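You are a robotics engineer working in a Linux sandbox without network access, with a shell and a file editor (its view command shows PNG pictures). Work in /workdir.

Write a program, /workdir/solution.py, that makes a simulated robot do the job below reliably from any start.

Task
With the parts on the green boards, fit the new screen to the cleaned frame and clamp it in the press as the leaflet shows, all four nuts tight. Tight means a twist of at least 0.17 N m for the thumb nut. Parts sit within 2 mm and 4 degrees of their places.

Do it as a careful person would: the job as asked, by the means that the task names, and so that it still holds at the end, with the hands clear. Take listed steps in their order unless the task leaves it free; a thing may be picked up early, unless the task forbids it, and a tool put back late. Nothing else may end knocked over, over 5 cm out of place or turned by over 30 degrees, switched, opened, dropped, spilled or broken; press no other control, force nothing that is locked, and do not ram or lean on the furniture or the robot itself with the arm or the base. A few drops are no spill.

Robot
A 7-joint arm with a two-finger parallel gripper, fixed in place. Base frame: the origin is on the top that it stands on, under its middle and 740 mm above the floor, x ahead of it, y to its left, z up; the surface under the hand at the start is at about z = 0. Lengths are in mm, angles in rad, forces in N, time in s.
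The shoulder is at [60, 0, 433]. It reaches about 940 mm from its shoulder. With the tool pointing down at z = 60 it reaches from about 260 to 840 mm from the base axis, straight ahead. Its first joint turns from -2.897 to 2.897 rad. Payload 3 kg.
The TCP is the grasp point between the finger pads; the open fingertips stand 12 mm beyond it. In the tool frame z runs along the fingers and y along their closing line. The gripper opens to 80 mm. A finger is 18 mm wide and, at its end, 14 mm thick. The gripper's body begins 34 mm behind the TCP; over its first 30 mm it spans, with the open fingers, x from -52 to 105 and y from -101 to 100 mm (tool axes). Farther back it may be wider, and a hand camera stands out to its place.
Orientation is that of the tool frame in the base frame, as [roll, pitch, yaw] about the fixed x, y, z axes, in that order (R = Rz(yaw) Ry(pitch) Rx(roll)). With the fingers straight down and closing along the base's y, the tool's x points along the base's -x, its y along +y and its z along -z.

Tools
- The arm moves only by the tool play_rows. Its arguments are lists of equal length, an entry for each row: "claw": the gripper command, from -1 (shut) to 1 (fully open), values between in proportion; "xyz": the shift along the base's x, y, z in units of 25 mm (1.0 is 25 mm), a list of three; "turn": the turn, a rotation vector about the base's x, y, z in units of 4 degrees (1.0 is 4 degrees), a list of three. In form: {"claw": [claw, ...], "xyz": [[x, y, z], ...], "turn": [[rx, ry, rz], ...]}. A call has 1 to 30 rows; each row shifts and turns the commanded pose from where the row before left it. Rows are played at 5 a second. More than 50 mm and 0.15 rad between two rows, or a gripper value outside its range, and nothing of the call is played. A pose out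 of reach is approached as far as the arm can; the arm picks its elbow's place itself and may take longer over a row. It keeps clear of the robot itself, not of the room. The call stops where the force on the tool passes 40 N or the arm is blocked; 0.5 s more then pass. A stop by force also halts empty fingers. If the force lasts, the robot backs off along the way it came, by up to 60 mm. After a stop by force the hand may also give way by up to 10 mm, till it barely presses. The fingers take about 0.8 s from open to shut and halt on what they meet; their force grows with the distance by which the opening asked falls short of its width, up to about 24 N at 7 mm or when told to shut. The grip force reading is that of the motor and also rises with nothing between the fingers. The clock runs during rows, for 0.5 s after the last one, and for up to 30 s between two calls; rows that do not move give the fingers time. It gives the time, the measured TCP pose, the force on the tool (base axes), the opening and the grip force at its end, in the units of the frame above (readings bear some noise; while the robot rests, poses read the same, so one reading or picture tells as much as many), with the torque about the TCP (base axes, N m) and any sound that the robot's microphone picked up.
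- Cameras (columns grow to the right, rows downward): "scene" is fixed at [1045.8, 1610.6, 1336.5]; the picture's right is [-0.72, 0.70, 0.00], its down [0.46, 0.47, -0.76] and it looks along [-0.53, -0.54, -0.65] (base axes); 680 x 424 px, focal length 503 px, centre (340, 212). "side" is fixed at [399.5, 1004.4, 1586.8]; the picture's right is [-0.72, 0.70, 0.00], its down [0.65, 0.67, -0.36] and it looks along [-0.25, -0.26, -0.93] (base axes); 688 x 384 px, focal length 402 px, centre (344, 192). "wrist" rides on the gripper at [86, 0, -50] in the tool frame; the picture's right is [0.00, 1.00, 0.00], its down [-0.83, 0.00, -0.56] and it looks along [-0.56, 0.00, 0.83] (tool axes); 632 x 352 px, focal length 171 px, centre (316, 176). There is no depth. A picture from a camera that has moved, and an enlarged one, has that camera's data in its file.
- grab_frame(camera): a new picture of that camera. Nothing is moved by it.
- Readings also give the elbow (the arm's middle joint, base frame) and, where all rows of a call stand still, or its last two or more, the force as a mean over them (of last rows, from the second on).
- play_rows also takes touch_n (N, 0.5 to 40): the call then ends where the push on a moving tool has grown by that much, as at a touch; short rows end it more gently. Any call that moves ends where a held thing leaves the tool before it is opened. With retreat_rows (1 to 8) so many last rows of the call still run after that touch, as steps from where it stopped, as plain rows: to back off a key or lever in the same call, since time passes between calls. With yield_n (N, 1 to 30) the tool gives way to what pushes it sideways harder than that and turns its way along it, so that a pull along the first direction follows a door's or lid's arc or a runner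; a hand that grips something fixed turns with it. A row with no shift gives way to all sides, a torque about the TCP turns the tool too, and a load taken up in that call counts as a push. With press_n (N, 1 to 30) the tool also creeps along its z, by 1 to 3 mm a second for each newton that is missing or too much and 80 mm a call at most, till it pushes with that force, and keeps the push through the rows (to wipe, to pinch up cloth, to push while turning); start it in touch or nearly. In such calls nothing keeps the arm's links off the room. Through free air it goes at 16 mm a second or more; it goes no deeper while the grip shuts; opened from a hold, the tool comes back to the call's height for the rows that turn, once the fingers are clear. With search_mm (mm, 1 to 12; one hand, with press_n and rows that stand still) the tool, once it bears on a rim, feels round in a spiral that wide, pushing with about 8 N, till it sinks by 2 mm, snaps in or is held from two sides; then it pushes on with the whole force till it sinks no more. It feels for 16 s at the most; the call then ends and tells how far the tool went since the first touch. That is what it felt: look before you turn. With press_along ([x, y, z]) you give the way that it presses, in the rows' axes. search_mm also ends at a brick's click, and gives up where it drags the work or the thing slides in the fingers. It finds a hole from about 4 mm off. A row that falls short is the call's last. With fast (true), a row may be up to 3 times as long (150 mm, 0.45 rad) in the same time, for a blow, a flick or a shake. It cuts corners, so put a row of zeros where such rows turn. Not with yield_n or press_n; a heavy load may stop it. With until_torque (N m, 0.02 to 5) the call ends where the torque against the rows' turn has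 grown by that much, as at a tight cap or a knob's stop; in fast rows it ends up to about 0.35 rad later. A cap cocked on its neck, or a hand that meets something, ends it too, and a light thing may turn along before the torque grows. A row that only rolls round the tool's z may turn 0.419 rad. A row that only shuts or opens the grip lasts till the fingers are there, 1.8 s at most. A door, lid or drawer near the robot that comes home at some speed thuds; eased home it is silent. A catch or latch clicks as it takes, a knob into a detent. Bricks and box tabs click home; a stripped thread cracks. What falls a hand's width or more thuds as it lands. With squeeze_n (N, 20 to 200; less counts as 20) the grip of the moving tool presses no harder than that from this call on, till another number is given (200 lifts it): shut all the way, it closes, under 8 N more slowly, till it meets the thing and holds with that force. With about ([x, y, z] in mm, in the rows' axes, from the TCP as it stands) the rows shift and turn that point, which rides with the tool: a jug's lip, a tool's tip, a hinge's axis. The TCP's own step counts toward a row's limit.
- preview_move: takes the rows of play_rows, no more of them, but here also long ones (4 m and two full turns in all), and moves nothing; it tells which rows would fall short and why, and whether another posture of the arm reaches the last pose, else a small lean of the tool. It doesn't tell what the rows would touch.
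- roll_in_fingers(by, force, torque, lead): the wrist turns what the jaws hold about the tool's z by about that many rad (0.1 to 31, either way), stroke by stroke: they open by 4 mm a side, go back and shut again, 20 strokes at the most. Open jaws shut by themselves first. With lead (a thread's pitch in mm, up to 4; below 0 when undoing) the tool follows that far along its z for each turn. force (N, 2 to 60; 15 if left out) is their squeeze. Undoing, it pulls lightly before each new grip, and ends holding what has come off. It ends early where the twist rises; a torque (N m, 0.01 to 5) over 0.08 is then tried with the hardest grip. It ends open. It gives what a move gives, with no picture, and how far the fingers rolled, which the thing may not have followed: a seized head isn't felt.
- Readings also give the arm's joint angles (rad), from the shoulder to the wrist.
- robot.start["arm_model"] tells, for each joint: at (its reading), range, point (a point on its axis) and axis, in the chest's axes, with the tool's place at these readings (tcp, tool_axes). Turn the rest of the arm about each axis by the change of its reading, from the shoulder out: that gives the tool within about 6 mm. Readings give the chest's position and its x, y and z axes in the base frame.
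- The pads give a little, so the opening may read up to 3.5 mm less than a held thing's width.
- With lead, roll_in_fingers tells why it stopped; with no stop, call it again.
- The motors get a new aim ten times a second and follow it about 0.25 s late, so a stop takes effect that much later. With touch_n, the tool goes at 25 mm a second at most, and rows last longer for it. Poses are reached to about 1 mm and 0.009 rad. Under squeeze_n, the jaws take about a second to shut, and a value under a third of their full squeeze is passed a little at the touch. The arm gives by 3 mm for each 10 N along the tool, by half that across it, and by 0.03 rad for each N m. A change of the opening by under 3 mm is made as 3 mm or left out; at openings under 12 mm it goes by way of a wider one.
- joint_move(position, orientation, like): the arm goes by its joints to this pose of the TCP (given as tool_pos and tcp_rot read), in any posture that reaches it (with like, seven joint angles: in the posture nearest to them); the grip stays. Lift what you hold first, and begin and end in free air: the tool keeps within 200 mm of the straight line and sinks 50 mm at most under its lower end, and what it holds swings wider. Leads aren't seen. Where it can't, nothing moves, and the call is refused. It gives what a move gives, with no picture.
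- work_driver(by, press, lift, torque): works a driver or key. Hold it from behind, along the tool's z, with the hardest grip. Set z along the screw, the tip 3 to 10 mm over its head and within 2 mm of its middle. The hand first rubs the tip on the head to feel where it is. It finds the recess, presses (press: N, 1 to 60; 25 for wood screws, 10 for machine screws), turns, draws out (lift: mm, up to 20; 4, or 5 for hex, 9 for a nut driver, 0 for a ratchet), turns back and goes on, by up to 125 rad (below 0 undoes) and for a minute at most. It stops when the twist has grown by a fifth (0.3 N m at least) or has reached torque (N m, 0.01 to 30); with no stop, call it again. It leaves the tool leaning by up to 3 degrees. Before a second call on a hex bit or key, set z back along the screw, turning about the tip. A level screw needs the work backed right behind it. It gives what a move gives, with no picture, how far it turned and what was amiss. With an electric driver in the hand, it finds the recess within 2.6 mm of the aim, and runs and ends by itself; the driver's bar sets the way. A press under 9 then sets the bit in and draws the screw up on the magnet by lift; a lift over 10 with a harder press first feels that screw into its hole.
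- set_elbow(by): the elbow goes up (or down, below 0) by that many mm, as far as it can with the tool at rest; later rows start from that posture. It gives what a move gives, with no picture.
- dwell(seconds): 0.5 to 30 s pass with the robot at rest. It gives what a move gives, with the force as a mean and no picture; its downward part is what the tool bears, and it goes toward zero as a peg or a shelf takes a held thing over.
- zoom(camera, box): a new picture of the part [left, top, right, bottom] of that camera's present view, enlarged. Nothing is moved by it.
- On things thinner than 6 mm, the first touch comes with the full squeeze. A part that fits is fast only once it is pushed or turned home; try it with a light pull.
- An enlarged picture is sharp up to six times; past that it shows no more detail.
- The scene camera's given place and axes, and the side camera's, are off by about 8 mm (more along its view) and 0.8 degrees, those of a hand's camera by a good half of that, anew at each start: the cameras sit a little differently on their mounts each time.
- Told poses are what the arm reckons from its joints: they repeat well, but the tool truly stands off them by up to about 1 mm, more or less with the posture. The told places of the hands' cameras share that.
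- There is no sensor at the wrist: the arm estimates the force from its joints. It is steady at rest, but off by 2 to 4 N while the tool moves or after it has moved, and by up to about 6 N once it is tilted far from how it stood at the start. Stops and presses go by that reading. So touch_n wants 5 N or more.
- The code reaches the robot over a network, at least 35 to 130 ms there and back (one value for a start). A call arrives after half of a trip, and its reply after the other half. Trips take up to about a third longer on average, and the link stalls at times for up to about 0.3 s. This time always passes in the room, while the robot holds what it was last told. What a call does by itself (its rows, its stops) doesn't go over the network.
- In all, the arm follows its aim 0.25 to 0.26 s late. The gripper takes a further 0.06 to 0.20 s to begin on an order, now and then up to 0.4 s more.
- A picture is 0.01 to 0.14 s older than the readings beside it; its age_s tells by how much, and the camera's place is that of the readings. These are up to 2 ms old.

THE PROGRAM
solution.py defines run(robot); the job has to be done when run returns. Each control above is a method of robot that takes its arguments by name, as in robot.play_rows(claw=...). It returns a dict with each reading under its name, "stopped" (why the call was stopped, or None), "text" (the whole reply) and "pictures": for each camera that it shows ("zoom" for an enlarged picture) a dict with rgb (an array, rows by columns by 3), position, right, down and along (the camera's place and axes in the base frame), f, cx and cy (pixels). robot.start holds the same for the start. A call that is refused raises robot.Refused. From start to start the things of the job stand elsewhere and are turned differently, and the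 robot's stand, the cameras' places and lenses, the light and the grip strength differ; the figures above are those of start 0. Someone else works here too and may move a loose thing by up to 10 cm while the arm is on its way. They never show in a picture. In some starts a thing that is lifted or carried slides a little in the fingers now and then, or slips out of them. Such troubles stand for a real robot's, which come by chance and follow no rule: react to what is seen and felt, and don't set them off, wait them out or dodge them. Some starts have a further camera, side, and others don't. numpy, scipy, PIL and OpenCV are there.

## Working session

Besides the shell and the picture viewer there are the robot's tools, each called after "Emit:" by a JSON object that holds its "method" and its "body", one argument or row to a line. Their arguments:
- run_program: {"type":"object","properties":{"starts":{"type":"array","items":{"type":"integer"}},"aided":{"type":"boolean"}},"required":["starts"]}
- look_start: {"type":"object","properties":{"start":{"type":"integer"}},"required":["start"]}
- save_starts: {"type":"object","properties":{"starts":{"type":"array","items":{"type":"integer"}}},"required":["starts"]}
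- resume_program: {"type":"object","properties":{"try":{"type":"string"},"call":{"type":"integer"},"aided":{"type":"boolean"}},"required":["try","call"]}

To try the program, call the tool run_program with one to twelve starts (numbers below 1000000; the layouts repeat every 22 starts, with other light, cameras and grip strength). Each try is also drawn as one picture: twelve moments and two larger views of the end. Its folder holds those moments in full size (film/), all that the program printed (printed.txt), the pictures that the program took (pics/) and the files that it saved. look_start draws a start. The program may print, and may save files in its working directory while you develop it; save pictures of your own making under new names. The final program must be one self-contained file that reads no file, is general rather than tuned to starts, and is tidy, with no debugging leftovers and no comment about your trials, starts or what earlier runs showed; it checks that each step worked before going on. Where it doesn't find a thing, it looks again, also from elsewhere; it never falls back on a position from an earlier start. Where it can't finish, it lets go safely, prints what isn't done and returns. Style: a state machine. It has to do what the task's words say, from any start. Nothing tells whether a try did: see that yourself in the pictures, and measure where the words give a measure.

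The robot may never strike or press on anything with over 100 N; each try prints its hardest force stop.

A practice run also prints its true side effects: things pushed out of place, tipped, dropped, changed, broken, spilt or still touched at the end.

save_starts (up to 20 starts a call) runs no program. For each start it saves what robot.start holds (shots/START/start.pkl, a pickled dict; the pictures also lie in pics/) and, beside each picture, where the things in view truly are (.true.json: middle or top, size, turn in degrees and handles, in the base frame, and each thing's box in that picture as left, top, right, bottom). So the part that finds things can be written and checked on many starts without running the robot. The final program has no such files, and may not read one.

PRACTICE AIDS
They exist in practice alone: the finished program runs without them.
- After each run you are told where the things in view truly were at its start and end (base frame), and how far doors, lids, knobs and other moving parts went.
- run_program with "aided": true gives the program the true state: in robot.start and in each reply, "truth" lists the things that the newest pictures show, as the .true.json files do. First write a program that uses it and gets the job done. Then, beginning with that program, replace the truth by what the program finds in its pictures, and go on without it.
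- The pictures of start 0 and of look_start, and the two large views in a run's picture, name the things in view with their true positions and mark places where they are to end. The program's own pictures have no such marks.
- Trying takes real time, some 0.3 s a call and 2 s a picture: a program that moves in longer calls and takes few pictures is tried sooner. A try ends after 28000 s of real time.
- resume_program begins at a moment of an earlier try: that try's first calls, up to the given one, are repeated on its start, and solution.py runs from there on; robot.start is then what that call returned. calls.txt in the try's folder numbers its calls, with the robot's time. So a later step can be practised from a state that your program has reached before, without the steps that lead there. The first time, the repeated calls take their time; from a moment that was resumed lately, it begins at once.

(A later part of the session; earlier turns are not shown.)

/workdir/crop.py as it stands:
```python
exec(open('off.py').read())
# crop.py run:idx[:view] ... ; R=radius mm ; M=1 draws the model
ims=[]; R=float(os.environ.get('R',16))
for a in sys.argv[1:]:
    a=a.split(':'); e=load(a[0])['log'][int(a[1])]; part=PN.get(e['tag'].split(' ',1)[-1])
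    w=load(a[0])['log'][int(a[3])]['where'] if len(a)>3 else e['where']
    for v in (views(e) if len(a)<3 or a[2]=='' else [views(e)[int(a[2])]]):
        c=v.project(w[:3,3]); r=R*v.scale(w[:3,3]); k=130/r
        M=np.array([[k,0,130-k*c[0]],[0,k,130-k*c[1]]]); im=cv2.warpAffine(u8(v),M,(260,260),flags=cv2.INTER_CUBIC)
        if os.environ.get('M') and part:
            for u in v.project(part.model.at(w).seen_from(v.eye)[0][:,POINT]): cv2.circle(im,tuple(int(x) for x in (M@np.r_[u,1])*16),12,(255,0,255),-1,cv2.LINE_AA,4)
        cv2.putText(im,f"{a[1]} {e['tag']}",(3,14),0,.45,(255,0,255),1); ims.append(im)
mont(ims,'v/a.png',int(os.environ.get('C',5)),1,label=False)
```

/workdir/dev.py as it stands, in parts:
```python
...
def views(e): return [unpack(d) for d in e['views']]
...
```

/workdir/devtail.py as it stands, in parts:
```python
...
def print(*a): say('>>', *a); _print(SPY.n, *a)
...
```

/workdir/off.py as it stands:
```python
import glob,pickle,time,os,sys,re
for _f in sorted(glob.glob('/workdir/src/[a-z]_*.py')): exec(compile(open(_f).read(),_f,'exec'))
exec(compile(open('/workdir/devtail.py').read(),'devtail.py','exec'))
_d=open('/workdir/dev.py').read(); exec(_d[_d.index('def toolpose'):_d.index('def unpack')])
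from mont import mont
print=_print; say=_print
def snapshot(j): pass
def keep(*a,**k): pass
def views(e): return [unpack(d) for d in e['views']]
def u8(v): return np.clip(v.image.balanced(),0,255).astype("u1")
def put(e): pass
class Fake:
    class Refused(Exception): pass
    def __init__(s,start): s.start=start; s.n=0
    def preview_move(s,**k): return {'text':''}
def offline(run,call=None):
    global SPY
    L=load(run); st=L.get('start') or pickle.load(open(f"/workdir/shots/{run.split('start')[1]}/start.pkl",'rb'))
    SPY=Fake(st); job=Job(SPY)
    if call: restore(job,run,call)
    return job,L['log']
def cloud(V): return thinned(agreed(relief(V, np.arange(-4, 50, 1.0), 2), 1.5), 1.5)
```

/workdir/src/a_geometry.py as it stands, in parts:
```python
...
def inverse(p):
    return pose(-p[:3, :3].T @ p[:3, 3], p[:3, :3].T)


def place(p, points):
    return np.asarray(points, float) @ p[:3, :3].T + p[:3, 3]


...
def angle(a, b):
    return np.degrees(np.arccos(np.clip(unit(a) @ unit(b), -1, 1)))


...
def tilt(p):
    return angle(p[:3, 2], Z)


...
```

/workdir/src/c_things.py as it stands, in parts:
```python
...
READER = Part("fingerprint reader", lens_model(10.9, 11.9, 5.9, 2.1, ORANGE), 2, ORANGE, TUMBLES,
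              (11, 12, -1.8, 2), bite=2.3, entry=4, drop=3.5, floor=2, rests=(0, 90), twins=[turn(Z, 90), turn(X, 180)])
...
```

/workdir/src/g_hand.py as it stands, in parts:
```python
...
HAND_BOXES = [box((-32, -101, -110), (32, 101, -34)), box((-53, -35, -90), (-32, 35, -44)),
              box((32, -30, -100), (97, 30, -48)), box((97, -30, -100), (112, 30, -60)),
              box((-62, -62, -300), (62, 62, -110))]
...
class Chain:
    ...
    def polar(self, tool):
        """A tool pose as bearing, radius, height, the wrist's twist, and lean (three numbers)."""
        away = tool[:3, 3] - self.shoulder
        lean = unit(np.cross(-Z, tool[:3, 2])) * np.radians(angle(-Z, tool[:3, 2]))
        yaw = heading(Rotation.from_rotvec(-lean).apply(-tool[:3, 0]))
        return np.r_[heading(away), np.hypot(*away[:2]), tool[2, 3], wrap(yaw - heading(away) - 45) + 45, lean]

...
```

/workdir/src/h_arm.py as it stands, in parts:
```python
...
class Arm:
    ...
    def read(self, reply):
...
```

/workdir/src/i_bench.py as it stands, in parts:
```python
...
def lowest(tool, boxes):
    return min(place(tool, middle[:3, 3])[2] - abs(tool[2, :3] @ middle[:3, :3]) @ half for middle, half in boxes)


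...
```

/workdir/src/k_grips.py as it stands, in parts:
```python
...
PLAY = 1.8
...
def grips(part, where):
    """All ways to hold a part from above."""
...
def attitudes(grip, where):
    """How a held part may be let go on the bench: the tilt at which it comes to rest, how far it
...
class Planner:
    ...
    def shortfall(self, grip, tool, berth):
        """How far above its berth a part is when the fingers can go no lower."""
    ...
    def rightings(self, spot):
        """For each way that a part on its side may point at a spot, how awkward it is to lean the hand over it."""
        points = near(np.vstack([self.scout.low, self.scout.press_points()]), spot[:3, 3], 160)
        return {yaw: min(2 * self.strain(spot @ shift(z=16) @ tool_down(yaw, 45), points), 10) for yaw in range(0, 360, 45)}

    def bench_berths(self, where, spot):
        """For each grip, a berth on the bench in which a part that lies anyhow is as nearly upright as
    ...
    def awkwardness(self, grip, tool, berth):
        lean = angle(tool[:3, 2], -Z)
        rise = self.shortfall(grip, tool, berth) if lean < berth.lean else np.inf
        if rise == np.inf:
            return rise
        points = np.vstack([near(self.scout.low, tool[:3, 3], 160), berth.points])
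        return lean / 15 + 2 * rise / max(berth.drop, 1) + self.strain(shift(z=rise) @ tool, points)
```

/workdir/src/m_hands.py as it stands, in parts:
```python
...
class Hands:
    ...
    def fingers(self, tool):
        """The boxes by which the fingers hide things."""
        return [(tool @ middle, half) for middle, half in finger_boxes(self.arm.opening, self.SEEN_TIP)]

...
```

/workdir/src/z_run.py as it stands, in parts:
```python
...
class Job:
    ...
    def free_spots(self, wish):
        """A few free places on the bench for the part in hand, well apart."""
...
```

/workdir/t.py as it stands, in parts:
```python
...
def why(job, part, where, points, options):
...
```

```bash
cd /workdir; cat src/j_scout.py src/e_fitting.py
```

```text
class Scout:
    """Looks at the bench, keeps its map, and takes the hand from place to place."""

    HEADROOM = 60.0

    def __init__(self, arm, camera):
        self.arm, self.camera = arm, camera
        self.press = self.frame = None
        self.tall = robot_skin(arm.chain.shoulder)
        self.low = np.zeros((0, 3))
        self.fitted = []
        self.surveys = []

    def press_points(self):
        """The press with all that has been fitted to it."""
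        return np.vstack([place(self.press, PRESS_POINTS)] + [place(where, part.points) for part, where in self.fitted])

    def over(self, tool, height):
        """Two poses over a pose: the same, raised as far toward a height as the arm can, and one to
        swing from. That one keeps off the base, and doesn't lean where the wrist would flip."""
        chain = self.arm.chain
        values = chain.polar(tool)
        raised = [shift(z=rise) @ tool for rise in np.linspace(max(height - tool[2, 3], 0), 0, 6)]
        first = raised[0] if values[1] > 330 else next((p for p in raised if chain.solve(p) is not None), tool)
        values[1:3] = np.maximum(values[1:3], (300, height))
        values[4:] *= values[1] > 640
        return [first, chain.unpolar(values)]

    def way(self, start, goal, boxes, margin=10.0):
        """The stations of the lowest clear way between two poses; None if there is none."""
        ends = [start, goal, self.over(start, 0)[1], self.over(goal, 0)[1]]
        headroom = self.HEADROOM + 10 * any(part is PLATE for part, _ in self.fitted)
        base = max(p[2, 3] - lowest(p, boxes) for p in ends) + headroom
        room = min(clearance(p, boxes, self.tall, margin) for p in (start, goal)) - 3
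        for height in np.arange(max(base, min(start[2, 3], goal[2, 3])), 480, 30):
            stations = self.over(start, height) + self.over(goal, height)[::-1]
            if all(clearance(p, boxes, self.tall, margin) >= room for p in self.arm.arcs(start, stations, 15)):
                return stations + [goal]
        return None

    def can_visit(self, goals, boxes):
        """Whether there is a clear way through the goals that the arm can follow. The robot is asked
        only as far as the first cramped goal, after which the arm may have to unwind."""
        self.unwind()
        ways = [self.way(before, goal, boxes) for before, goal in zip([self.arm.tool] + goals, goals)]
        count = next((i + 1 for i, goal in enumerate(goals) if self.arm.chain.cramp(goal)), len(goals))
        return None not in ways and self.arm.can_follow(sum(ways[:count], []))

    def unwind(self, load=()):
        """Brings a contorted arm into an easy posture, high over the bench."""
        arm = self.arm
        if not arm.contorted():
            return
        bearing, radius, height, twist = arm.chain.polar(arm.tool)[:4]
        arm.play(arm.steps_through([shift(z=max(130 - height, 0)) @ arm.tool], 25))
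        for outward, upward in ((420, 260), (440, 340), (450, 430)):
            goal = arm.chain.unpolar(np.r_[bearing, outward, upward, np.clip(twist, -45, 135), 0, 0, 0])
            if radius < 500 and clearance(goal, self.hand(load), self.tall, 50) >= 50 and arm.take_posture(goal):
                say('  unwound', arm.joints)  #D
                return

    def hand(self, load=()):
        return HAND_BOXES + finger_boxes(self.arm.opening) + list(load)

    def travel(self, goal, load=(), opening=None):
        """Goes up, across and down to a pose. The fingers may be set to an opening on top."""
        arm = self.arm
        self.unwind(load)
        stations = self.way(arm.tool, goal, self.hand(load))
        if stations is None:
            raise OutOfReach("there is no clear way")
        if stations[0][2, 3] > arm.tool[2, 3] + 3:
            arm.move(stations[0])
        poses = [arm.tool] + arm.arcs(arm.tool, stations[1:-1])
        arm.move(*[p for last, p in zip(poses, poses[1:]) if abs(difference(p, last)).max() > 0.02] or stations[-2:-1])
        arm.raise_elbow()
        if opening is not None:
            arm.set_opening(opening)
        if not load:
            if stations[-2][2, 3] > goal[2, 3] + 1:
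                arm.move(goal, stride=30)
        elif arm.feel(goal, 5, 8) and np.linalg.norm((arm.tool - goal)[:3, 3]) > 3:
            raise Obstructed("something is in the way")

    def eye_at(self, point, yaw, pitch):
        """The tool's pose that has the camera at a point."""
        turned = tool_down(yaw, pitch)
        return shift(*(point - place(turned, self.camera.mount[:3, 3]))) @ turned

    def lookout(self, bearing, radius=450):
        return self.arm.chain.unpolar(np.r_[bearing, radius, 430, 0, 0, 0, 0]) @ turn(Y, 12)

    def round_mast(self):
        """Frees an arm that is caught behind the mast on its stand, by going the other way round."""
        arm = self.arm
        start = arm.chain.polar(arm.tool)
        for bearing, radius in ((start[0], 580), (140, 580), (175, 450)):
            goal = arm.chain.unpolar(np.r_[bearing, radius, 400, start[3:]])
            arm.play(arm.steps_through(arm.arc(arm.tool, goal), 30))
            say('  off mast', arm.tool[:3, 3], arm.joints, arm.reply['elbow'])  #D
        for bearing in (-150, -100, -50, 0):
            arm.take_posture(self.lookout(bearing, 380))
            say('  round', arm.tool[:3, 3], arm.joints, arm.reply['elbow'])  #D

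    def find_press(self):
        """Looks for the press from high up, and from further sides till it is clear where its arrow points."""
        start = self.arm.chain.polar(self.arm.tool)[0]
        first = min(start, 85)
        if not self.arm.take_posture(self.lookout(first)) and start > first:
            self.round_mast()
        for bearing in sorted((first, 0, 60, -60, -120), key=lambda b: abs(b - first)):
            lead, where = self.sight_press(bearing)
            if where is not None:
                break
        else:
            raise Trouble("the press isn't to be seen")
        for aside in (0, 22, -22):
            if lead < 0.1:
                other = self.sight_press(heading(where[:3, 3] - self.arm.chain.shoulder) + aside)
                lead, where = other if other[0] > lead else (lead, where)
        self.press = upright(where)

    def sight_press(self, bearing):
        """Looks along a bearing. Gives by how much the press fits better than it would the other way round,
        and its pose, which is None if it isn't in view."""
        arm, camera = self.arm, self.camera
        if not arm.take_posture(self.lookout(bearing)):
            return 0, None
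        view = camera.zoom((60, 0, 572, 212))
        below = pose((*view.eye[:2], 12)) @ turn(Z, bearing) @ shift(x=120)
        for _, guess in search(PRESS, [view], below, leans([Z], range(0, 360, 5)), (330, 550, 0), 5.0, 3):
            close = camera.shoot_around(guess[:3, 3], 125)
            (score, guess), (rival, _) = search(PRESS, [close], guess, leans([Z], np.r_[-8:9:2, 172:189:2]), (16, 16, 6), 2.0, 2)
            where, share = fit(PRESS, guess, [close], (4, 3, 2, 1.5, 1), (30, 30, 5, 0.003, 0.003, 1))
            say('  press?', '%.0f %.2f %.2f %.2f' % (bearing, score, rival, share), where[:3, 3], heading(where[:3, 0]))  #D
            if score + share > 1:
                return score - rival, where
        return 0, None

    def overhead(self, eye, pitch):
        """A clear and reachable pose near the one that has the camera at a point; None if there is none."""
        tool = self.eye_at(eye, heading(-self.press[:3, 1]), pitch)
        away = (tool[:3, 3] - self.arm.chain.shoulder) * (1, 1, 0)
        tool = shift(*(unit(away) * np.clip(np.linalg.norm(away), 300, 760) - away)) @ tool
        for _ in range(12):
            if self.arm.chain.solve(tool) is None:
                tool = shift(*(unit(away) * (20 if np.linalg.norm(away) < 450 else -20))) @ tool
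            elif clearance(tool, self.hand(), self.tall, 20) < 20:
                tool = shift(z=30) @ tool
            else:
                return tool
        return None

    def pictures_from(self, eyes, pitch, bounds):
        views = []
        for tool in (self.overhead(eye, pitch) for eye in eyes):
            if tool is None or any(np.linalg.norm((tool - view.tool)[:3, 3]) < 40 for view in views):
                continue
            poses = self.arm.arc(self.arm.tool, tool)
            if views and not self.arm.contorted() and all(clearance(p, self.hand(), self.tall, 15) >= 15 for p in poses):
                self.arm.move(*poses)
            else:
                self.travel(tool)
            views.append(self.camera.zoom(bounds))
        return views

    def fly_over(self, middle, columns, rows, height):
        spots = [(x, y, height) for i, y in enumerate(rows) for x in columns[::(-1) ** i]]
        eyes = place(pose(np.multiply(middle, (1, 1, 0)), self.press[:3, :3]), spots)
        return self.pictures_from(eyes, 25, self.camera.MIDDLE)

    def survey_bench(self, aside=0):
        """Flies over the whole bench and maps it. The first time, it also notes what stands tall."""
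        views = self.fly_over(self.press[:3, 3] + aside, (-340, -160, 20, 200), (280, 140, 0, -140), 420)
        if not self.surveys:
            eyes = place(self.press, ((-60, 60, 420), (-130, 60, 460), (-130, 130, 410), (-200, 60, 420)))
            fronts = self.pictures_from(eyes, -18, self.camera.WIDE)
            self.press = self.camera.calibrate(PRESS, self.press, views + fronts, (6, 4, 3, 2, 1.5))
            things = tall_things(agreed(relief(fronts, np.arange(-10, 310, 4.0), 2), 6))
            self.tall = np.vstack([self.tall, things, back_wall(self.press, things)])
        self.surveys.append(Survey(views, self.press[:3, 3], 620, bool(self.surveys)))
        self.low = thinned(agreed(self.surveys[-1].clouds, 3), 2)
        keep('survey', views, low=self.low, tall=self.tall, press=self.press, args=(self.press[:3, 3], 620, len(self.surveys) > 1)); say('survey', len(views))  #D

    def survey_around(self, middle, reach=170):
        """Looks over a part of the bench from lower down, and maps it anew."""
        views = self.fly_over(middle + 35 * self.press[:3, 1], (-90, 0, 90), (90, 0, -90), 250)
        if len(views) > 2:
            self.surveys.append(Survey(views, middle, reach, True))
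            fresh = near(thinned(agreed(self.surveys[-1].clouds, 2.5), 2), middle, reach)
            self.low = np.vstack([self.low[np.hypot(*(self.low - middle)[:, :2].T) > reach], fresh])
            keep('around', views, args=(middle, reach, True)); say('around', middle, len(views))  #D

    def in_sight(self, point, eye, margin):
        """Whether the line of sight to a point passes the tall things by a margin."""
        tall = near(self.tall, point, np.linalg.norm(eye - point) + margin)
        return cKDTree(np.linspace(eye, point, 40)).query(tall)[0].min(initial=np.inf) > margin

    def viewpoints(self, target, height, yaws=()):
        """Three clear and reachable poses from which the camera sees a point from different sides."""
        arm, boxes = self.arm, self.hand()
        now = heading(-arm.tool[:3, 0])
        patterns = ((0, ((-0.55, 0.4), (-0.55, -0.4), (0.03, 0))), (15, ((-0.45, 0.4), (-0.45, -0.4), (0.25, 0))),
                    (-20, ((-1.1, 0.35), (-1.1, -0.35), (-0.5, 0))))
        options = []
        for yaw, (pitch, offsets), aside, scale in itertools.product(
                yaws if len(yaws) else now + np.arange(0, 360, 30), patterns, (0, 0.45, -0.45), (1, 1.25, 1.6, 2.2)):
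            eyes = [target + place(turn(Z, yaw), (x, y + aside, 1)) * height * scale for x, y in offsets]
            tools = [self.eye_at(eye, yaw, pitch) for eye in eyes]
            cost = abs(wrap(yaw - now)) / 120 + abs(pitch) / 5 + 3 * abs(aside) + 6 * (scale - 1)
            options.append((cost + max(arm.chain.twist_cost(tool) + arm.chain.cramp(tool) for tool in tools), eyes, tools))
        for _, eyes, tools in sorted(options, key=lambda option: option[0]):
            if (all(clearance(shift(z=rise) @ tool, boxes, self.tall, 15) >= 15 for tool in tools for rise in (0, 50, 100))
                    and all(self.in_sight(target + 15 * Z, eye, 10) for eye in eyes)
                    and all(arm.chain.solve(tool) is not None for tool in tools)):
                tools.sort(key=lambda tool: np.linalg.norm((tool - arm.tool)[:3, 3]))
                if self.can_visit(tools, boxes):
                    return tools
        raise OutOfReach("there is no place to look from")

    def inspect(self, target, large, yaws=()):
        """Three close pictures of a place, for a large part or a small one."""
        views = []
        for tool in self.viewpoints(target, 190 if large else 160, yaws):
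            self.travel(tool)
            views.append(self.camera.shoot_around(target, 95 if large else 45))
        return views

    def measure_press(self):
        middle, camera = self.press[:3, 3], self.camera
        views = self.inspect(middle, True, [heading(-self.press[:3, 1]) + a for a in (0, 20, -20)])
        self.arm.set_opening(30)
        camera.look_at_fingers()
        self.arm.set_opening(80)
        views += self.inspect(middle, True, [heading(self.press[:3, 0]) + a for a in (0, 20, -20)])
        self.press = camera.calibrate(PRESS, self.press, views, (3, 2, 1.5, 1, 0.8, 0.6, 0.6))

    def forget(self, part, where):
        """Takes a part off the map. Under a large one there may be a rest that was hidden."""
        self.low = self.low[distance_to(self.low, [part.box(where)]) > 9]
        if part.large and tilt(where) < 5:
            rest = patch(rectangle(*(1.5 * part.high[:2])), part.low[2] - 3, 6).skin[:, POINT]
            self.low = np.vstack([self.low, place(where, rest)])

    def note_obstacle(self, point):
        """Puts something that was felt near a point on the map."""
        self.low = np.vstack([self.low, patch(circle(40, point[:2]), 12, 4).skin[:, POINT]])

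    def free_spots(self, part, wish, taken):
        """Level poses on the bench with room for a part, the handiest and the nearest to a wish first.
        taken: points that are known to belong to things."""
        extents = [np.percentile(place(inverse(self.press), points), (2, 98), axis=0)
                   for points in (self.surveys[0].bare_top(), self.low[abs(self.low[:, 2]) < 4])]
        low, high = np.min(extents, (0, 1))[:2], np.max(extents, (0, 1))[:2]
        middles = grid(*(np.arange(a, b, 12) for a, b in zip(low, high)), -self.press[2, 3]).reshape(-1, 3)
        away = np.hypot(*(place(self.press, middles) - self.arm.chain.shoulder)[:, :2].T)
        middles, away = middles[(away > 330) & (away < 740)], away[(away > 330) & (away < 740)]
        solid_points = np.vstack([self.low[self.low[:, 2] > 2.5], self.press_points(), self.tall, taken])
        things, marks, tall = (cKDTree(place(inverse(self.press), points)[:, :2])
                               for points in (solid_points, self.low, self.tall))
        cost = np.linalg.norm(place(self.press, middles) - wish, axis=1) + 2 * np.maximum(abs(away - 540) - 80, 0)
        cost += 8 * np.maximum(160 - tall.query(middles[:, :2])[0], 0) + 4 * np.maximum(30 - marks.query(middles[:, :2])[0], 0)
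        if part.large:
            footprint, margin = grid(*np.linspace(part.low, part.high, 13).T[:2]).reshape(-1, 3), 9
        else:
            footprint, margin = np.zeros((1, 3)), part.radius + 12
        spots = []
        for turned in leans([Z], range(0, 180, 30) if part.large else [0]):
            covered = (middles[:, None] + place(turned, footprint))[..., :2]
            room = things.query(covered, distance_upper_bound=margin + 30)[0].min(1) - margin
            inside = np.minimum(covered - low, high - covered).min((1, 2)) - (0 if part.large else 50)
            total = cost + 5 * np.maximum(30 - room, 0) + 2 * np.maximum(30 - inside, 0)
            spots += [(total[i], self.press @ shift(*middles[i]) @ turned) for i in np.flatnonzero((room > 0) & (inside > 0))]
        return [spot for _, spot in sorted(spots, key=lambda spot: spot[0])]


def shade(image):
    """The picture on a scale on which a shadow counts for less than a change of colour."""
    return np.log(image + 40) @ np.float32(2.5 * np.eye(3) - 0.5)


def match_edges(view, edges, reach):
    """Looks across each edge sample, reach mm either way, for an edge in the picture.

    Gives the samples that are in the picture, the normals of the planes through the eye that
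    hold the edges found, and how clear those edges are (0 to 1).
    """
    pixels = view.project(edges[:, POINT])
    inside = view.contains(pixels, 4)
    edges, pixels = edges[inside], pixels[inside]
    points = edges[:, POINT]
    if not len(points):
        return points, points, np.zeros(0)
    tangent = unit(view.project(points + 0.01 * edges[:, TANGENT]) - pixels)
    normal = tangent[:, ::-1] * (1, -1)
    outward = view.project(points + 0.01 * edges[:, OUTWARD]) - pixels
    normal *= np.where((outward * normal).sum(1) < 0, -1, 1)[:, None]
    span = max(reach * view.scale(points.mean(0)), 1.5)
    step = max(span / 10, 0.5)
    offsets = step * np.arange(-round(span / step) - 2, round(span / step) + 3)
    line = pixels[:, None] + offsets[:, None] * normal[:, None]
    left, middle, right = (view.sample(line + 2 * k * step * tangent[:, None], 0.8 * step) for k in (-1, 0, 1))
    profile = (left + middle + right) / 3
    slope = profile[:, :-2] - profile[:, 2:]
    steepness = np.linalg.norm(slope, axis=2) * np.where(edges[:, CONTRAST, None] * slope.sum(2) < 0, -1, 1)
    peak = steepness[:, 1:-1] >= np.maximum(np.maximum(steepness[:, :-2], steepness[:, 2:]), 0)
    strength = peak * np.linalg.norm(shade(profile[:, 1:-3]) - shade(profile[:, 3:-1]), axis=2)
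    rows, best = np.arange(len(points)), (np.sqrt(strength) * (1 - 0.6 * (offsets[2:-2] / span) ** 2)).argmax(1)
    before, top, after = (steepness[rows, best + i] for i in range(3))
    found = offsets[best + 2] + step * np.clip(0.5 * (before - after) / np.minimum(before - 2 * top + after, -1e-6), -1, 1)
    noise = 0.03 + np.linalg.norm(shade(left[rows, best + 2]) - shade(right[rows, best + 2]), axis=1) / 2
    clarity = strength[rows, best] ** 2 / (strength[rows, best] ** 2 + noise ** 2)
    depth = -((pixels - view.centre) * normal).sum(1) - found
    return points, unit(np.c_[normal, depth / view.f]) @ view.camera[:3, :3].T, clarity


def edge_equations(view, model, reach, boxes=()):
    """The model's edge samples, their planes, their distances from those, and weights."""
    points, planes, clarity = match_edges(view, model.seen_from(view.eye, boxes)[0], reach)
    errors = ((points - view.eye) * planes).sum(1)
    tolerance = max(reach / 2, 0.8 / view.scale(points.mean(0))) if len(points) else 1.0
    return points, planes, errors, clarity / (1 + (errors / tolerance) ** 2) ** 2


def lever(points, planes, about):
    """How the distances from the planes change with a step of the points about a place."""
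    return np.c_[planes, np.cross(points - about, planes)]


def fit(model, start, views, reaches, leeway=(30, 30, 30, 1, 1, 1), boxes=()):
    """Fits a model to pictures. Leeway is how far, in mm and rad, it is likely to be from start.

    Gives the pose and the share of its edges that the pictures bear out.
    """
    where, spring = start, np.diag(1 / np.array(leeway, float) ** 2)
    for reach in reaches:
        matrix, pull, weights = np.zeros((6, 6)), np.zeros(6), []
        placed = model.at(where)
        for view in views:
            points, planes, errors, weight = edge_equations(view, placed, reach, boxes)
            change = lever(points, planes, where[:3, 3])
            matrix += change.T @ (change * weight[:, None]) / reach ** 2
            pull -= change.T @ (weight * errors) / reach ** 2
            weights.extend(weight)
        damping = np.diag([0.1, 0.1, 0.1, 10, 10, 10])
        where = moved(where, np.linalg.solve(matrix + spring + damping, pull + spring @ difference(start, where)))
    return where, np.sum(weights) / max(len(weights), 10)


def feature_maps(view, points, step, colours):
    """Edge directions and colours of a picture, at a level grid of points."""
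    pixels = view.project(points)
    image = view.sample(pixels, 0.5 * step * view.scale(points.mean((0, 1))))
    shades, thirds = shade(image), np.full(3, 1 / 3, "f4")
    slope = (cv2.Sobel(shades, -1, 1, 0) + 1j * cv2.Sobel(shades, -1, 0, 1)) / 8
    either, signed = slope ** 2 @ thirds, slope @ thirds
    either, signed = either / (abs(either) + 0.03 ** 2), signed / (abs(signed) + 0.03)
    maps = [either.real, either.imag, signed.real, signed.imag] + [likeness(image, c) for c in colours]
    inside = view.contains(pixels)
    return [cv2.GaussianBlur(np.float32(m * inside), (0, 0), 0.7) for m in maps]


def search(model, views, frame, turns, spans, step, count=4):
    """The best poses of a model, with their scores, among the given turns and all shifts of up
    to spans along the axes of a frame whose z points to the cameras' side."""
    colours = np.unique(model.skin[model.skin[:, COLOUR] >= 0, COLOUR])
    nx, ny, nz = (int(np.ceil(span / step)) for span in spans)
    rim = int(1.3 * np.linalg.norm(model.edges[:, POINT], axis=1).max() / step) + 2
    cells = [step * np.arange(-n - rim, n + rim + 1) for n in (nx, ny)]
    heights = step * np.arange(-nz, nz + 1)
    windows = []
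    for view in views:
        maps = np.array([feature_maps(view, place(frame, grid(*cells, z)), step, colours) for z in heights])
        windows.append(np.lib.stride_tricks.sliding_window_view(maps, (2 * ny + 1, 2 * nx + 1), (2, 3)))
    results = []
    for turned in turns:
        placed, total = model.at(turned), 0
        for view, window in zip(views, windows):
            eye = place(inverse(frame), view.eye)

            def flat(points):
                return (eye + (points - eye) * eye[2] / (eye[2] - points[:, 2:]))[:, :2] / step

            edges, skin = (rows[::len(rows) // 70 + 1] for rows in placed.seen_from(eye))
            spots = flat(edges[:, POINT])
            normal = unit(flat(edges[:, POINT] + 0.01 * edges[:, TANGENT]) - spots) @ (-1j, 1)
            normal *= np.sign((((flat(edges[:, POINT] + 0.01 * edges[:, OUTWARD]) - spots) @ (1, 1j)) / normal).real)
            signed = edges[:, CONTRAST] != 0
            wanted = np.where(signed, -edges[:, CONTRAST] * normal, normal ** 2) / max(len(edges), 1)
            channels = np.r_[2 * signed, 2 * signed + 1, 4 + np.searchsorted(colours, skin[:, COLOUR])]
            weights = np.r_[wanted.real, wanted.imag, np.full(len(skin), 0.5 / max(len(skin), 1))]
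            columns, rows = np.clip(np.round(np.r_[spots, spots, flat(skin[:, POINT])]), -rim, rim).astype(int).T + rim
            total = total + np.einsum("s,hsyx->hyx", np.float32(weights), window[:, channels, rows, columns])
        k, j, i = np.unravel_index(total.argmax(), total.shape)
        results.append((total.max() / len(views), frame @ shift((i - nx) * step, (j - ny) * step, heights[k]) @ turned))
    best = []
    for score, where in sorted(results, key=lambda result: -result[0]):
        apart = (difference(where, other) for _, other in best)
        if len(best) < count and all(np.linalg.norm(d[:3]) > 4 * step or np.linalg.norm(d[3:]) > 0.35 for d in apart):
            best.append((score, where))
    return best
```

```bash
cd /workdir; cat > q3.py <<'E'
exec(open('t.py').read().split("if __name__")[0])
run='051_start116'
job,L=offline(run,256); e=L[28]; V=views(e); where=e['where']; pts=np.vstack([cloud(V),job.scout.low])
part=READER
print(e['tag'],where[:3,3],place(inverse(job.scout.press),where[:3,3]), where[:3,2]*100)
G=grips(part,where); print(len(G))
ok=why(job,part,where,pts,G)
for k in ('ok','sight','tall'):
    for _,g,s in sorted([o for o in ok if o[0]==k],key=lambda o:o[1].cost)[:12]:
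        T=where@g.hold; print(k,'%.1f'%g.cost,np.round(s,1),'lean %.0f'%angle(T[:3,2],-Z),job.arm.chain.polar(T)[:4], T[:3,2]*100, [(a,b) for a,b,_ in attitudes(g,where)])
print(sorted(set(round(angle((where@g.hold)[:3,2],-Z)*np.sign(1)) for _,g,s in ok)))
E
python3 q3.py; R=25 python3 crop.py 051_start116:28 051_start111:16 051_start111:17 051_start111:18;  ./S 051_start111 0 1000 | sed -n '/STEP 3/,/STEP 4/p'
```

```text
look fingerprint reader [464.7 320.9   3.9] [-49.7 143.1  -9.7] [ -4.3  -2.4 -99.9]
2280
Counter({'floor': 1676, 'ok': 579, 'crowd': 14, 'handlow': 11})
ok 0.3 0.0 lean 3 [ 38.4 516.9  15.4 136.6] [ -4.3  -2.4 -99.9] [(0, 0), (0, 9), (0, 18), (0, 27), (0, 36), (0, 45), (90, 0), (90, 9)]
ok 0.3 0.0 lean 3 [ 38.4 516.9  15.4 -43.4] [ -4.3  -2.4 -99.9] [(0, 0), (0, 9), (0, 18), (0, 27), (0, 36), (0, 45), (90, 0), (90, 9)]
ok 0.3 3.3 lean 3 [  38.4  516.9   15.4 -133.4] [ -4.3  -2.4 -99.9] [(0, 0), (0, 9), (0, 18), (0, 27), (0, 36), (0, 45), (90, 0), (90, 9)]
ok 0.3 0.0 lean 3 [ 38.4 516.9  15.4  46.6] [ -4.3  -2.4 -99.9] [(0, 0), (0, 9), (0, 18), (0, 27), (0, 36), (0, 45), (90, 0), (90, 9)]
ok 0.6 0.0 lean 3 [ 38.2 518.3  15.3 136.8] [ -4.3  -2.4 -99.9] [(0, 0), (0, 9), (0, 18), (0, 27), (0, 36), (0, 45), (90, 0), (90, 9)]
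ok 0.6 0.0 lean 3 [ 38.6 515.4  15.5 136.5] [ -4.3  -2.4 -99.9] [(0, 0), (0, 9), (0, 18), (0, 27), (0, 36), (0, 45), (90, 0), (90, 9)]
ok 0.6 0.0 lean 3 [ 38.6 515.4  15.5 -43.5] [ -4.3  -2.4 -99.9] [(0, 0), (0, 9), (0, 18), (0, 27), (0, 36), (0, 45), (90, 0), (90, 9)]
ok 0.6 0.0 lean 3 [ 38.2 518.3  15.3 -43.2] [ -4.3  -2.4 -99.9] [(0, 0), (0, 9), (0, 18), (0, 27), (0, 36), (0, 45), (90, 0), (90, 9)]
ok 0.6 3.3 lean 3 [  38.6  518.2   15.3 -133.6] [ -4.3  -2.4 -99.9] [(0, 0), (0, 9), (0, 18), (0, 27), (0, 36), (0, 45), (90, 0), (90, 9)]
ok 0.6 3.3 lean 3 [  38.2  515.5   15.4 -133.2] [ -4.3  -2.4 -99.9] [(0, 0), (0, 9), (0, 18), (0, 27), (0, 36), (0, 45), (90, 0), (90, 9)]
ok 0.6 0.0 lean 3 [ 38.2 515.5  15.4  46.8] [ -4.3  -2.4 -99.9] [(0, 0), (0, 9), (0, 18), (0, 27), (0, 36), (0, 45), (90, 0), (90, 9)]
ok 0.6 0.0 lean 3 [ 38.6 518.2  15.3  46.4] [ -4.3  -2.4 -99.9] [(0, 0), (0, 9), (0, 18), (0, 27), (0, 36), (0, 45), (90, 0), (90, 9)]
[3, 5, 6, 9, 10, 13, 14, 17, 20, 21, 25, 28, 29, 32, 35, 43]
 237 L16  STEP 3 fingerprint reader 
 237 L16  leads fingerprint reader [0.74, 0.24, 0.23, 0.2, 0.18, 0.18, 0.17]
 245 L16  examine fingerprint reader [481.1  34.2   5.5] -> [482.1  34.3   8.3] tilt 0 belief 0.52 
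 245 L17  plan fingerprint reader cost 1.6 w 12 gap 4 [-0.0  0.0 11.7] lean 0 0
 250 L17    pre [ 0.1 -1.4 -0.3] belief 0.43 
 256 L18    gauge 3.86 lean 0 
 259 L18    pre [-0.1 -1.7 -0.2] belief 0.43 
 267 L19    at [-0.0  0.5 -6.1] [-0.2 -0.5  0.6]
 267 L19  >> Trouble: the fingers didn't get down beside the fingerprint reader
 267 L19    in state pick
 276 L19  examine fingerprint reader [482.1  34.3   8.3] -> [481.4  33.8   7.5] tilt 0 belief 0.53 
 276 L20  plan fingerprint reader cost 5.8 w 12 gap 4 [ 0.0 -0.0 11.7] lean 0 0
 280 L20    pre [-0.5  1.2  0.5] belief 0.59 
 286 L21    gauge 4.67 lean 0 
 289 L21    pre [-0.5  1.4  0.4] belief 0.54 
 290 L22    STOP play_rows stopped in row 1: the force on the tool passed its limit at 40 N (the readings are from after the stop); the commanded pose is now th
 291 L22  >> Trouble: a move was stopped in row 1: the force on the tool passed its limit at 40 N (the readings are from after the stop); the commanded pose is 
 291 L22    in state pick
 300 L22  examine fingerprint reader [481.4  33.8   7.5] -> [480.5  34.8   7.7] tilt 0 belief 0.59 
 300 L23  plan fingerprint reader cost 9.6 w 11 gap 4 [ 0.0  0.0 11.7] lean 0 0
 305 L23    pre [ 1.1 -0.7 -0.4] belief 0.45 
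 310 L24    gauge -0.63 lean 0 
 313 L24    pre [ 0.3 -0.9 -0.9] belief 0.19 
 314 L25    STOP play_rows stopped in row 1: the force on the tool passed its limit at 40 N (the readings are from after the stop); the commanded pose is now th
 315 L25  >> Trouble: a move was stopped in row 1: the force on the tool passed its limit at 40 N (the readings are from after the stop); the commanded pose is 
 315 L25    in state pick
 324 L25  examine fingerprint reader [480.5  34.8   7.7] -> [476.8  32.3   7.4] tilt 0 belief 0.42 
 331 L26  examine fingerprint reader [476.8  32.3   7.4] -> [477.3  31.7   7.4] tilt 0 belief 0.54 
 331 L27  plan fingerprint reader cost 9.9 w 12 gap 4 [ 2.3  0.0 12.3] lean 8 8
 337 L27    pre [ 0.7 -0.2 -1.2] belief 0.38 
 343 L28    gauge 4.74 lean 0 
 346 L28    pre [ 0.4 -0.1 -1.0] belief 0.38 
 350 L29    at [-0.1  0.1 -0.8] [-1.2  0.3  1.4]
 351 L29    shut 10.8 [-0.5  0.4 -0.6] [-2.7 -0.1  1.4]
 356 L29    hand [-0.2 -0.1 -0.2 -0.0  0.4  0.0] share 0.28 
 356 L30    sight [ 2.2 -0.7 -0.0] 0.46
 360 L30    above [ 0.3  0.1  5.3 -0.1 -0.0 -0.1] least 2.8
 362 L30    down False [ 1.0  0.1  2.6 -0.1 -0.1 -0.1] [ 0.0 -1.4  2.8]
 364 L30    hand [-0.6 -0.0 -0.8  0.0  0.5 -0.0] share 0.31 
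 364 L31    sight [ 2.6 -0.4 -0.2] 0.49
 371 L31    above [ 0.1 -0.1  5.8 -0.2  0.1 -0.0] least 3.5
 372 L31    down False [ 0.7  0.1  3.8  0.1 -0.3  0.0] [1.2 0.6 2.4]
 382 L31    thumb [-43.9  -0.0] 0.07
 391 L31  check fingerprint reader [ 1.9 -1.4 -0.4 -0.0  0.0 -0.5] belief 0.61 
 391 L32  STEP 4 earpiece 
```

View /workdir/v/a.png

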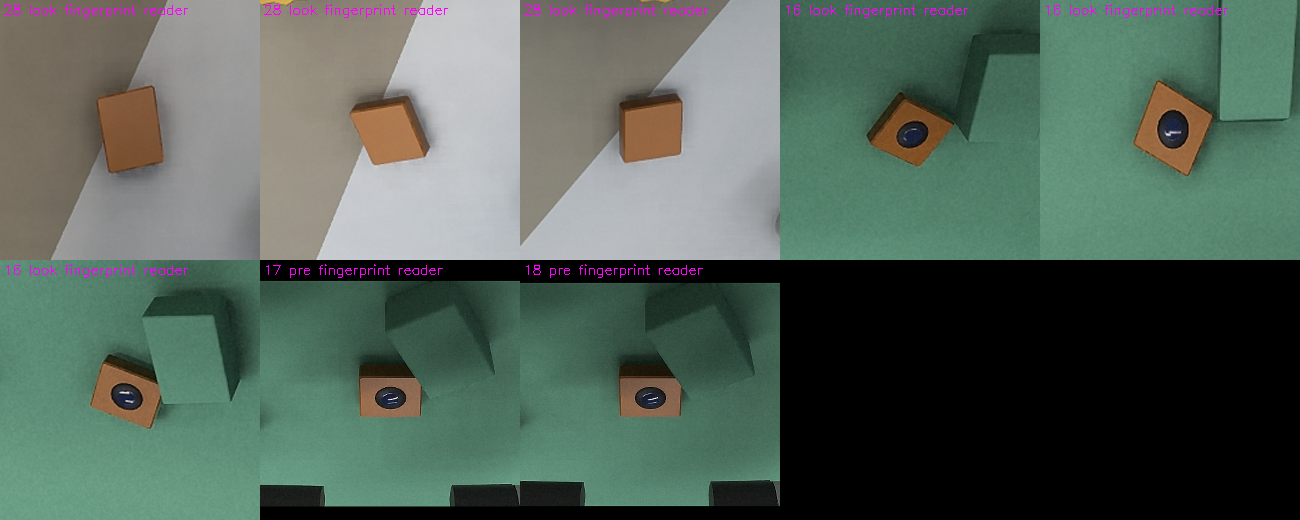

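```bash
cd /workdir; cat src/g_hand.py | head -60; cat > q3.py <<'E'
exec(open('t.py').read().split("if __name__")[0])
run='051_start116'
job,L=offline(run,256); e=L[28]; V=views(e); where=e['where']; pts=np.vstack([cloud(V),job.scout.low])
part=READER; job.part=part; job.where=where; job.points=pts
G=grips(part,where); print(len(G))
ok=why(job,part,where,pts,G)
spots=job.free_spots(where[:3,3]); P=job.planner
print([s[:3,3] for s in spots])
B=P.bench_berths(where,spots[0]); print(P.rightings(spots[0]))
C=collections.Counter()
for k,g,s in ok:
    if k!='ok': continue
    T=where@g.hold; b=B(g); 
    for c,goal in b.poses:
        t=goal@g.hold; lean=angle(t[:3,2],-Z)
        if lean>=60: continue
        r=P.shortfall(g,t,b)
        C[(round(angle(T[:3,2],-Z)),round(lean),round(tilt(goal)),round(0.6-lowest(t,g.fingers(PLAY))+0.),r<np.inf,round(lowest(t,HAND_BOXES)), P.awkwardness(g,t,b)<np.inf)]+=1
for k in sorted(C): print(k,C[k])
E
python3 q3.py
```

```text
# ----------------------------------------------------------------------------------------------
# The robot's own shape and reach.
# ----------------------------------------------------------------------------------------------

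TIP = 12.0
HAND_BOXES = [box((-32, -101, -110), (32, 101, -34)), box((-53, -35, -90), (-32, 35, -44)),
              box((32, -30, -100), (97, 30, -48)), box((97, -30, -100), (112, 30, -60)),
              box((-62, -62, -300), (62, 62, -110))]


def finger_boxes(opening, tip=TIP):
    steps = ((9, 0, 14.4, -6.5, tip), (10, 4, 20, -14, -6.5), (11, 8, 26, -34, -14))
    return [box((-x, side * (opening / 2 + inner), back), (x, side * (opening / 2 + outer), front))
            for x, inner, outer, back, front in steps for side in (1, -1)]


def finger_model(opening):
    """The edges of the fingers that the wrist camera sees, in the tool's frame."""
    lines = (((9.0, 9.39, -5.5), (9.0, 9.39, 8.2), Y, -1), ((8.87, 14.29, -5.5), (8.87, 14.29, 8.2), Y, 0),
             ((9.0, 1.5, 9.17), (9.0, 8.4, 9.17), Z, -1), ((-8.0, 1.5, -6.22), (-8.0, 7.0, -6.22), -Z, -1),
             ((9.2, 17.0, -8.63), (10.24, 23.51, -20.0), Y, 0))
    model = Model()
    for start, end, outward, contrast in lines:
        model += edge_model(np.linspace(start, end, 12), unit(np.subtract(end, start)), X, X, outward, 0, contrast)
    model += skin_model(np.linspace((9, 3, -4), (9, 7, 7), 8), X, DARK)
    model = model.at(shift(y=opening / 2))
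    return model + model.at(np.diag([1.0, -1, 1, 1]))


class Chain:
    """The arm's kinematics, for telling what is in easy reach."""

    def __init__(self, start):
        model, chest = start["arm_model"], np.array(start["chest position"])
        self.at, self.axes = np.array(model["at"]), unit(model["axis"])
        self.points = np.array(model["point"]) + chest
        self.low, self.high = np.transpose(model["range"])
        self.tool = pose(model["tcp"] + chest, Rotation.from_matrix(np.transpose(model["tool_axes"])).as_matrix())
        self.shoulder = self.points[0]

    def forward(self, joints):
        """The tool's pose and how it moves with each joint."""
        link, points, axes = np.eye(4), [], []
        rotations = Rotation.from_rotvec(self.axes * (joints - self.at)[:, None]).as_matrix()
        for rotation, point, axis in zip(rotations, self.points, self.axes):
            points.append(place(link, point))
            axes.append(link[:3, :3] @ axis)
            link = link @ pose(point - rotation @ point, rotation)
        tool = link @ self.tool
        return tool, np.c_[np.cross(axes, tool[:3, 3] - points), axes].T

    def polar(self, tool):
        """A tool pose as bearing, radius, height, the wrist's twist, and lean (three numbers)."""
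        away = tool[:3, 3] - self.shoulder
        lean = unit(np.cross(-Z, tool[:3, 2])) * np.radians(angle(-Z, tool[:3, 2]))
        yaw = heading(Rotation.from_rotvec(-lean).apply(-tool[:3, 0]))
        return np.r_[heading(away), np.hypot(*away[:2]), tool[2, 3], wrap(yaw - heading(away) - 45) + 45, lean]

2280
Counter({'floor': 1676, 'ok': 579, 'crowd': 14, 'handlow': 11})
[array([373.0, 375.0,   0.0]), array([296.7, 383.5,   0.0]), array([339.1, 442.9,   0.0]), array([466.4, 366.5,   0.0]), array([593.6, 374.9,  -0.0])]
{0: np.float64(0.6698808813747092), 45: np.float64(0.0), 90: np.float64(0.0), 135: np.float64(0.9456410164961069), 180: 10, 225: 10, 270: 10, 315: 10}
(20, 58, 99, 3, np.True_, -53, np.False_) 8
(20, 58, 99, 3, np.True_, -11, np.False_) 8
(20, 58, 99, 5, False, -55, False) 16
(20, 58, 99, 5, False, -13, False) 16
(20, 58, 99, 8, False, -58, False) 8
(20, 58, 99, 8, False, -57, False) 8
(20, 58, 99, 8, False, -16, False) 8
(20, 58, 99, 8, False, -15, False) 8
(20, 59, 99, 3, np.True_, -53, np.False_) 8
(20, 59, 99, 3, np.True_, -11, np.False_) 8
(20, 59, 99, 5, False, -55, False) 16
(20, 59, 99, 5, False, -13, False) 16
(20, 59, 99, 8, False, -58, False) 8
(20, 59, 99, 8, False, -57, False) 8
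(20, 59, 99, 8, False, -16, False) 8
(20, 59, 99, 8, False, -15, False) 8
(21, 58, 99, 5, False, -54, False) 8
(21, 58, 99, 5, False, -13, False) 8
(21, 58, 99, 8, False, -57, False) 4
(21, 58, 99, 8, False, -15, False) 4
(21, 59, 99, 5, False, -54, False) 8
(21, 59, 99, 5, False, -13, False) 8
(21, 59, 99, 8, False, -57, False) 4
(21, 59, 99, 8, False, -15, False) 4
(28, 51, 99, 4, False, -38, False) 16
(28, 51, 99, 4, np.True_, -38, np.False_) 16
(28, 51, 99, 7, False, -41, False) 16
(28, 60, 90, 5, False, -58, False) 8
(28, 60, 90, 6, False, -58, False) 8
(28, 60, 90, 8, False, -61, False) 8
(29, 51, 99, 6, False, -40, False) 16
(29, 51, 99, 6, False, -4, False) 16
(29, 60, 90, 8, False, -60, False) 8
(29, 60, 90, 8, False, -17, False) 8
(35, 43, 99, 5, False, -23, False) 4
(35, 44, 99, 5, False, -23, False) 4
(35, 52, 90, 7, False, -44, False) 4
(35, 53, 90, 7, False, -44, False) 4
(43, 36, 99, 3, np.True_, -6, np.False_) 16
(43, 45, 90, 5, False, -26, False) 16
```

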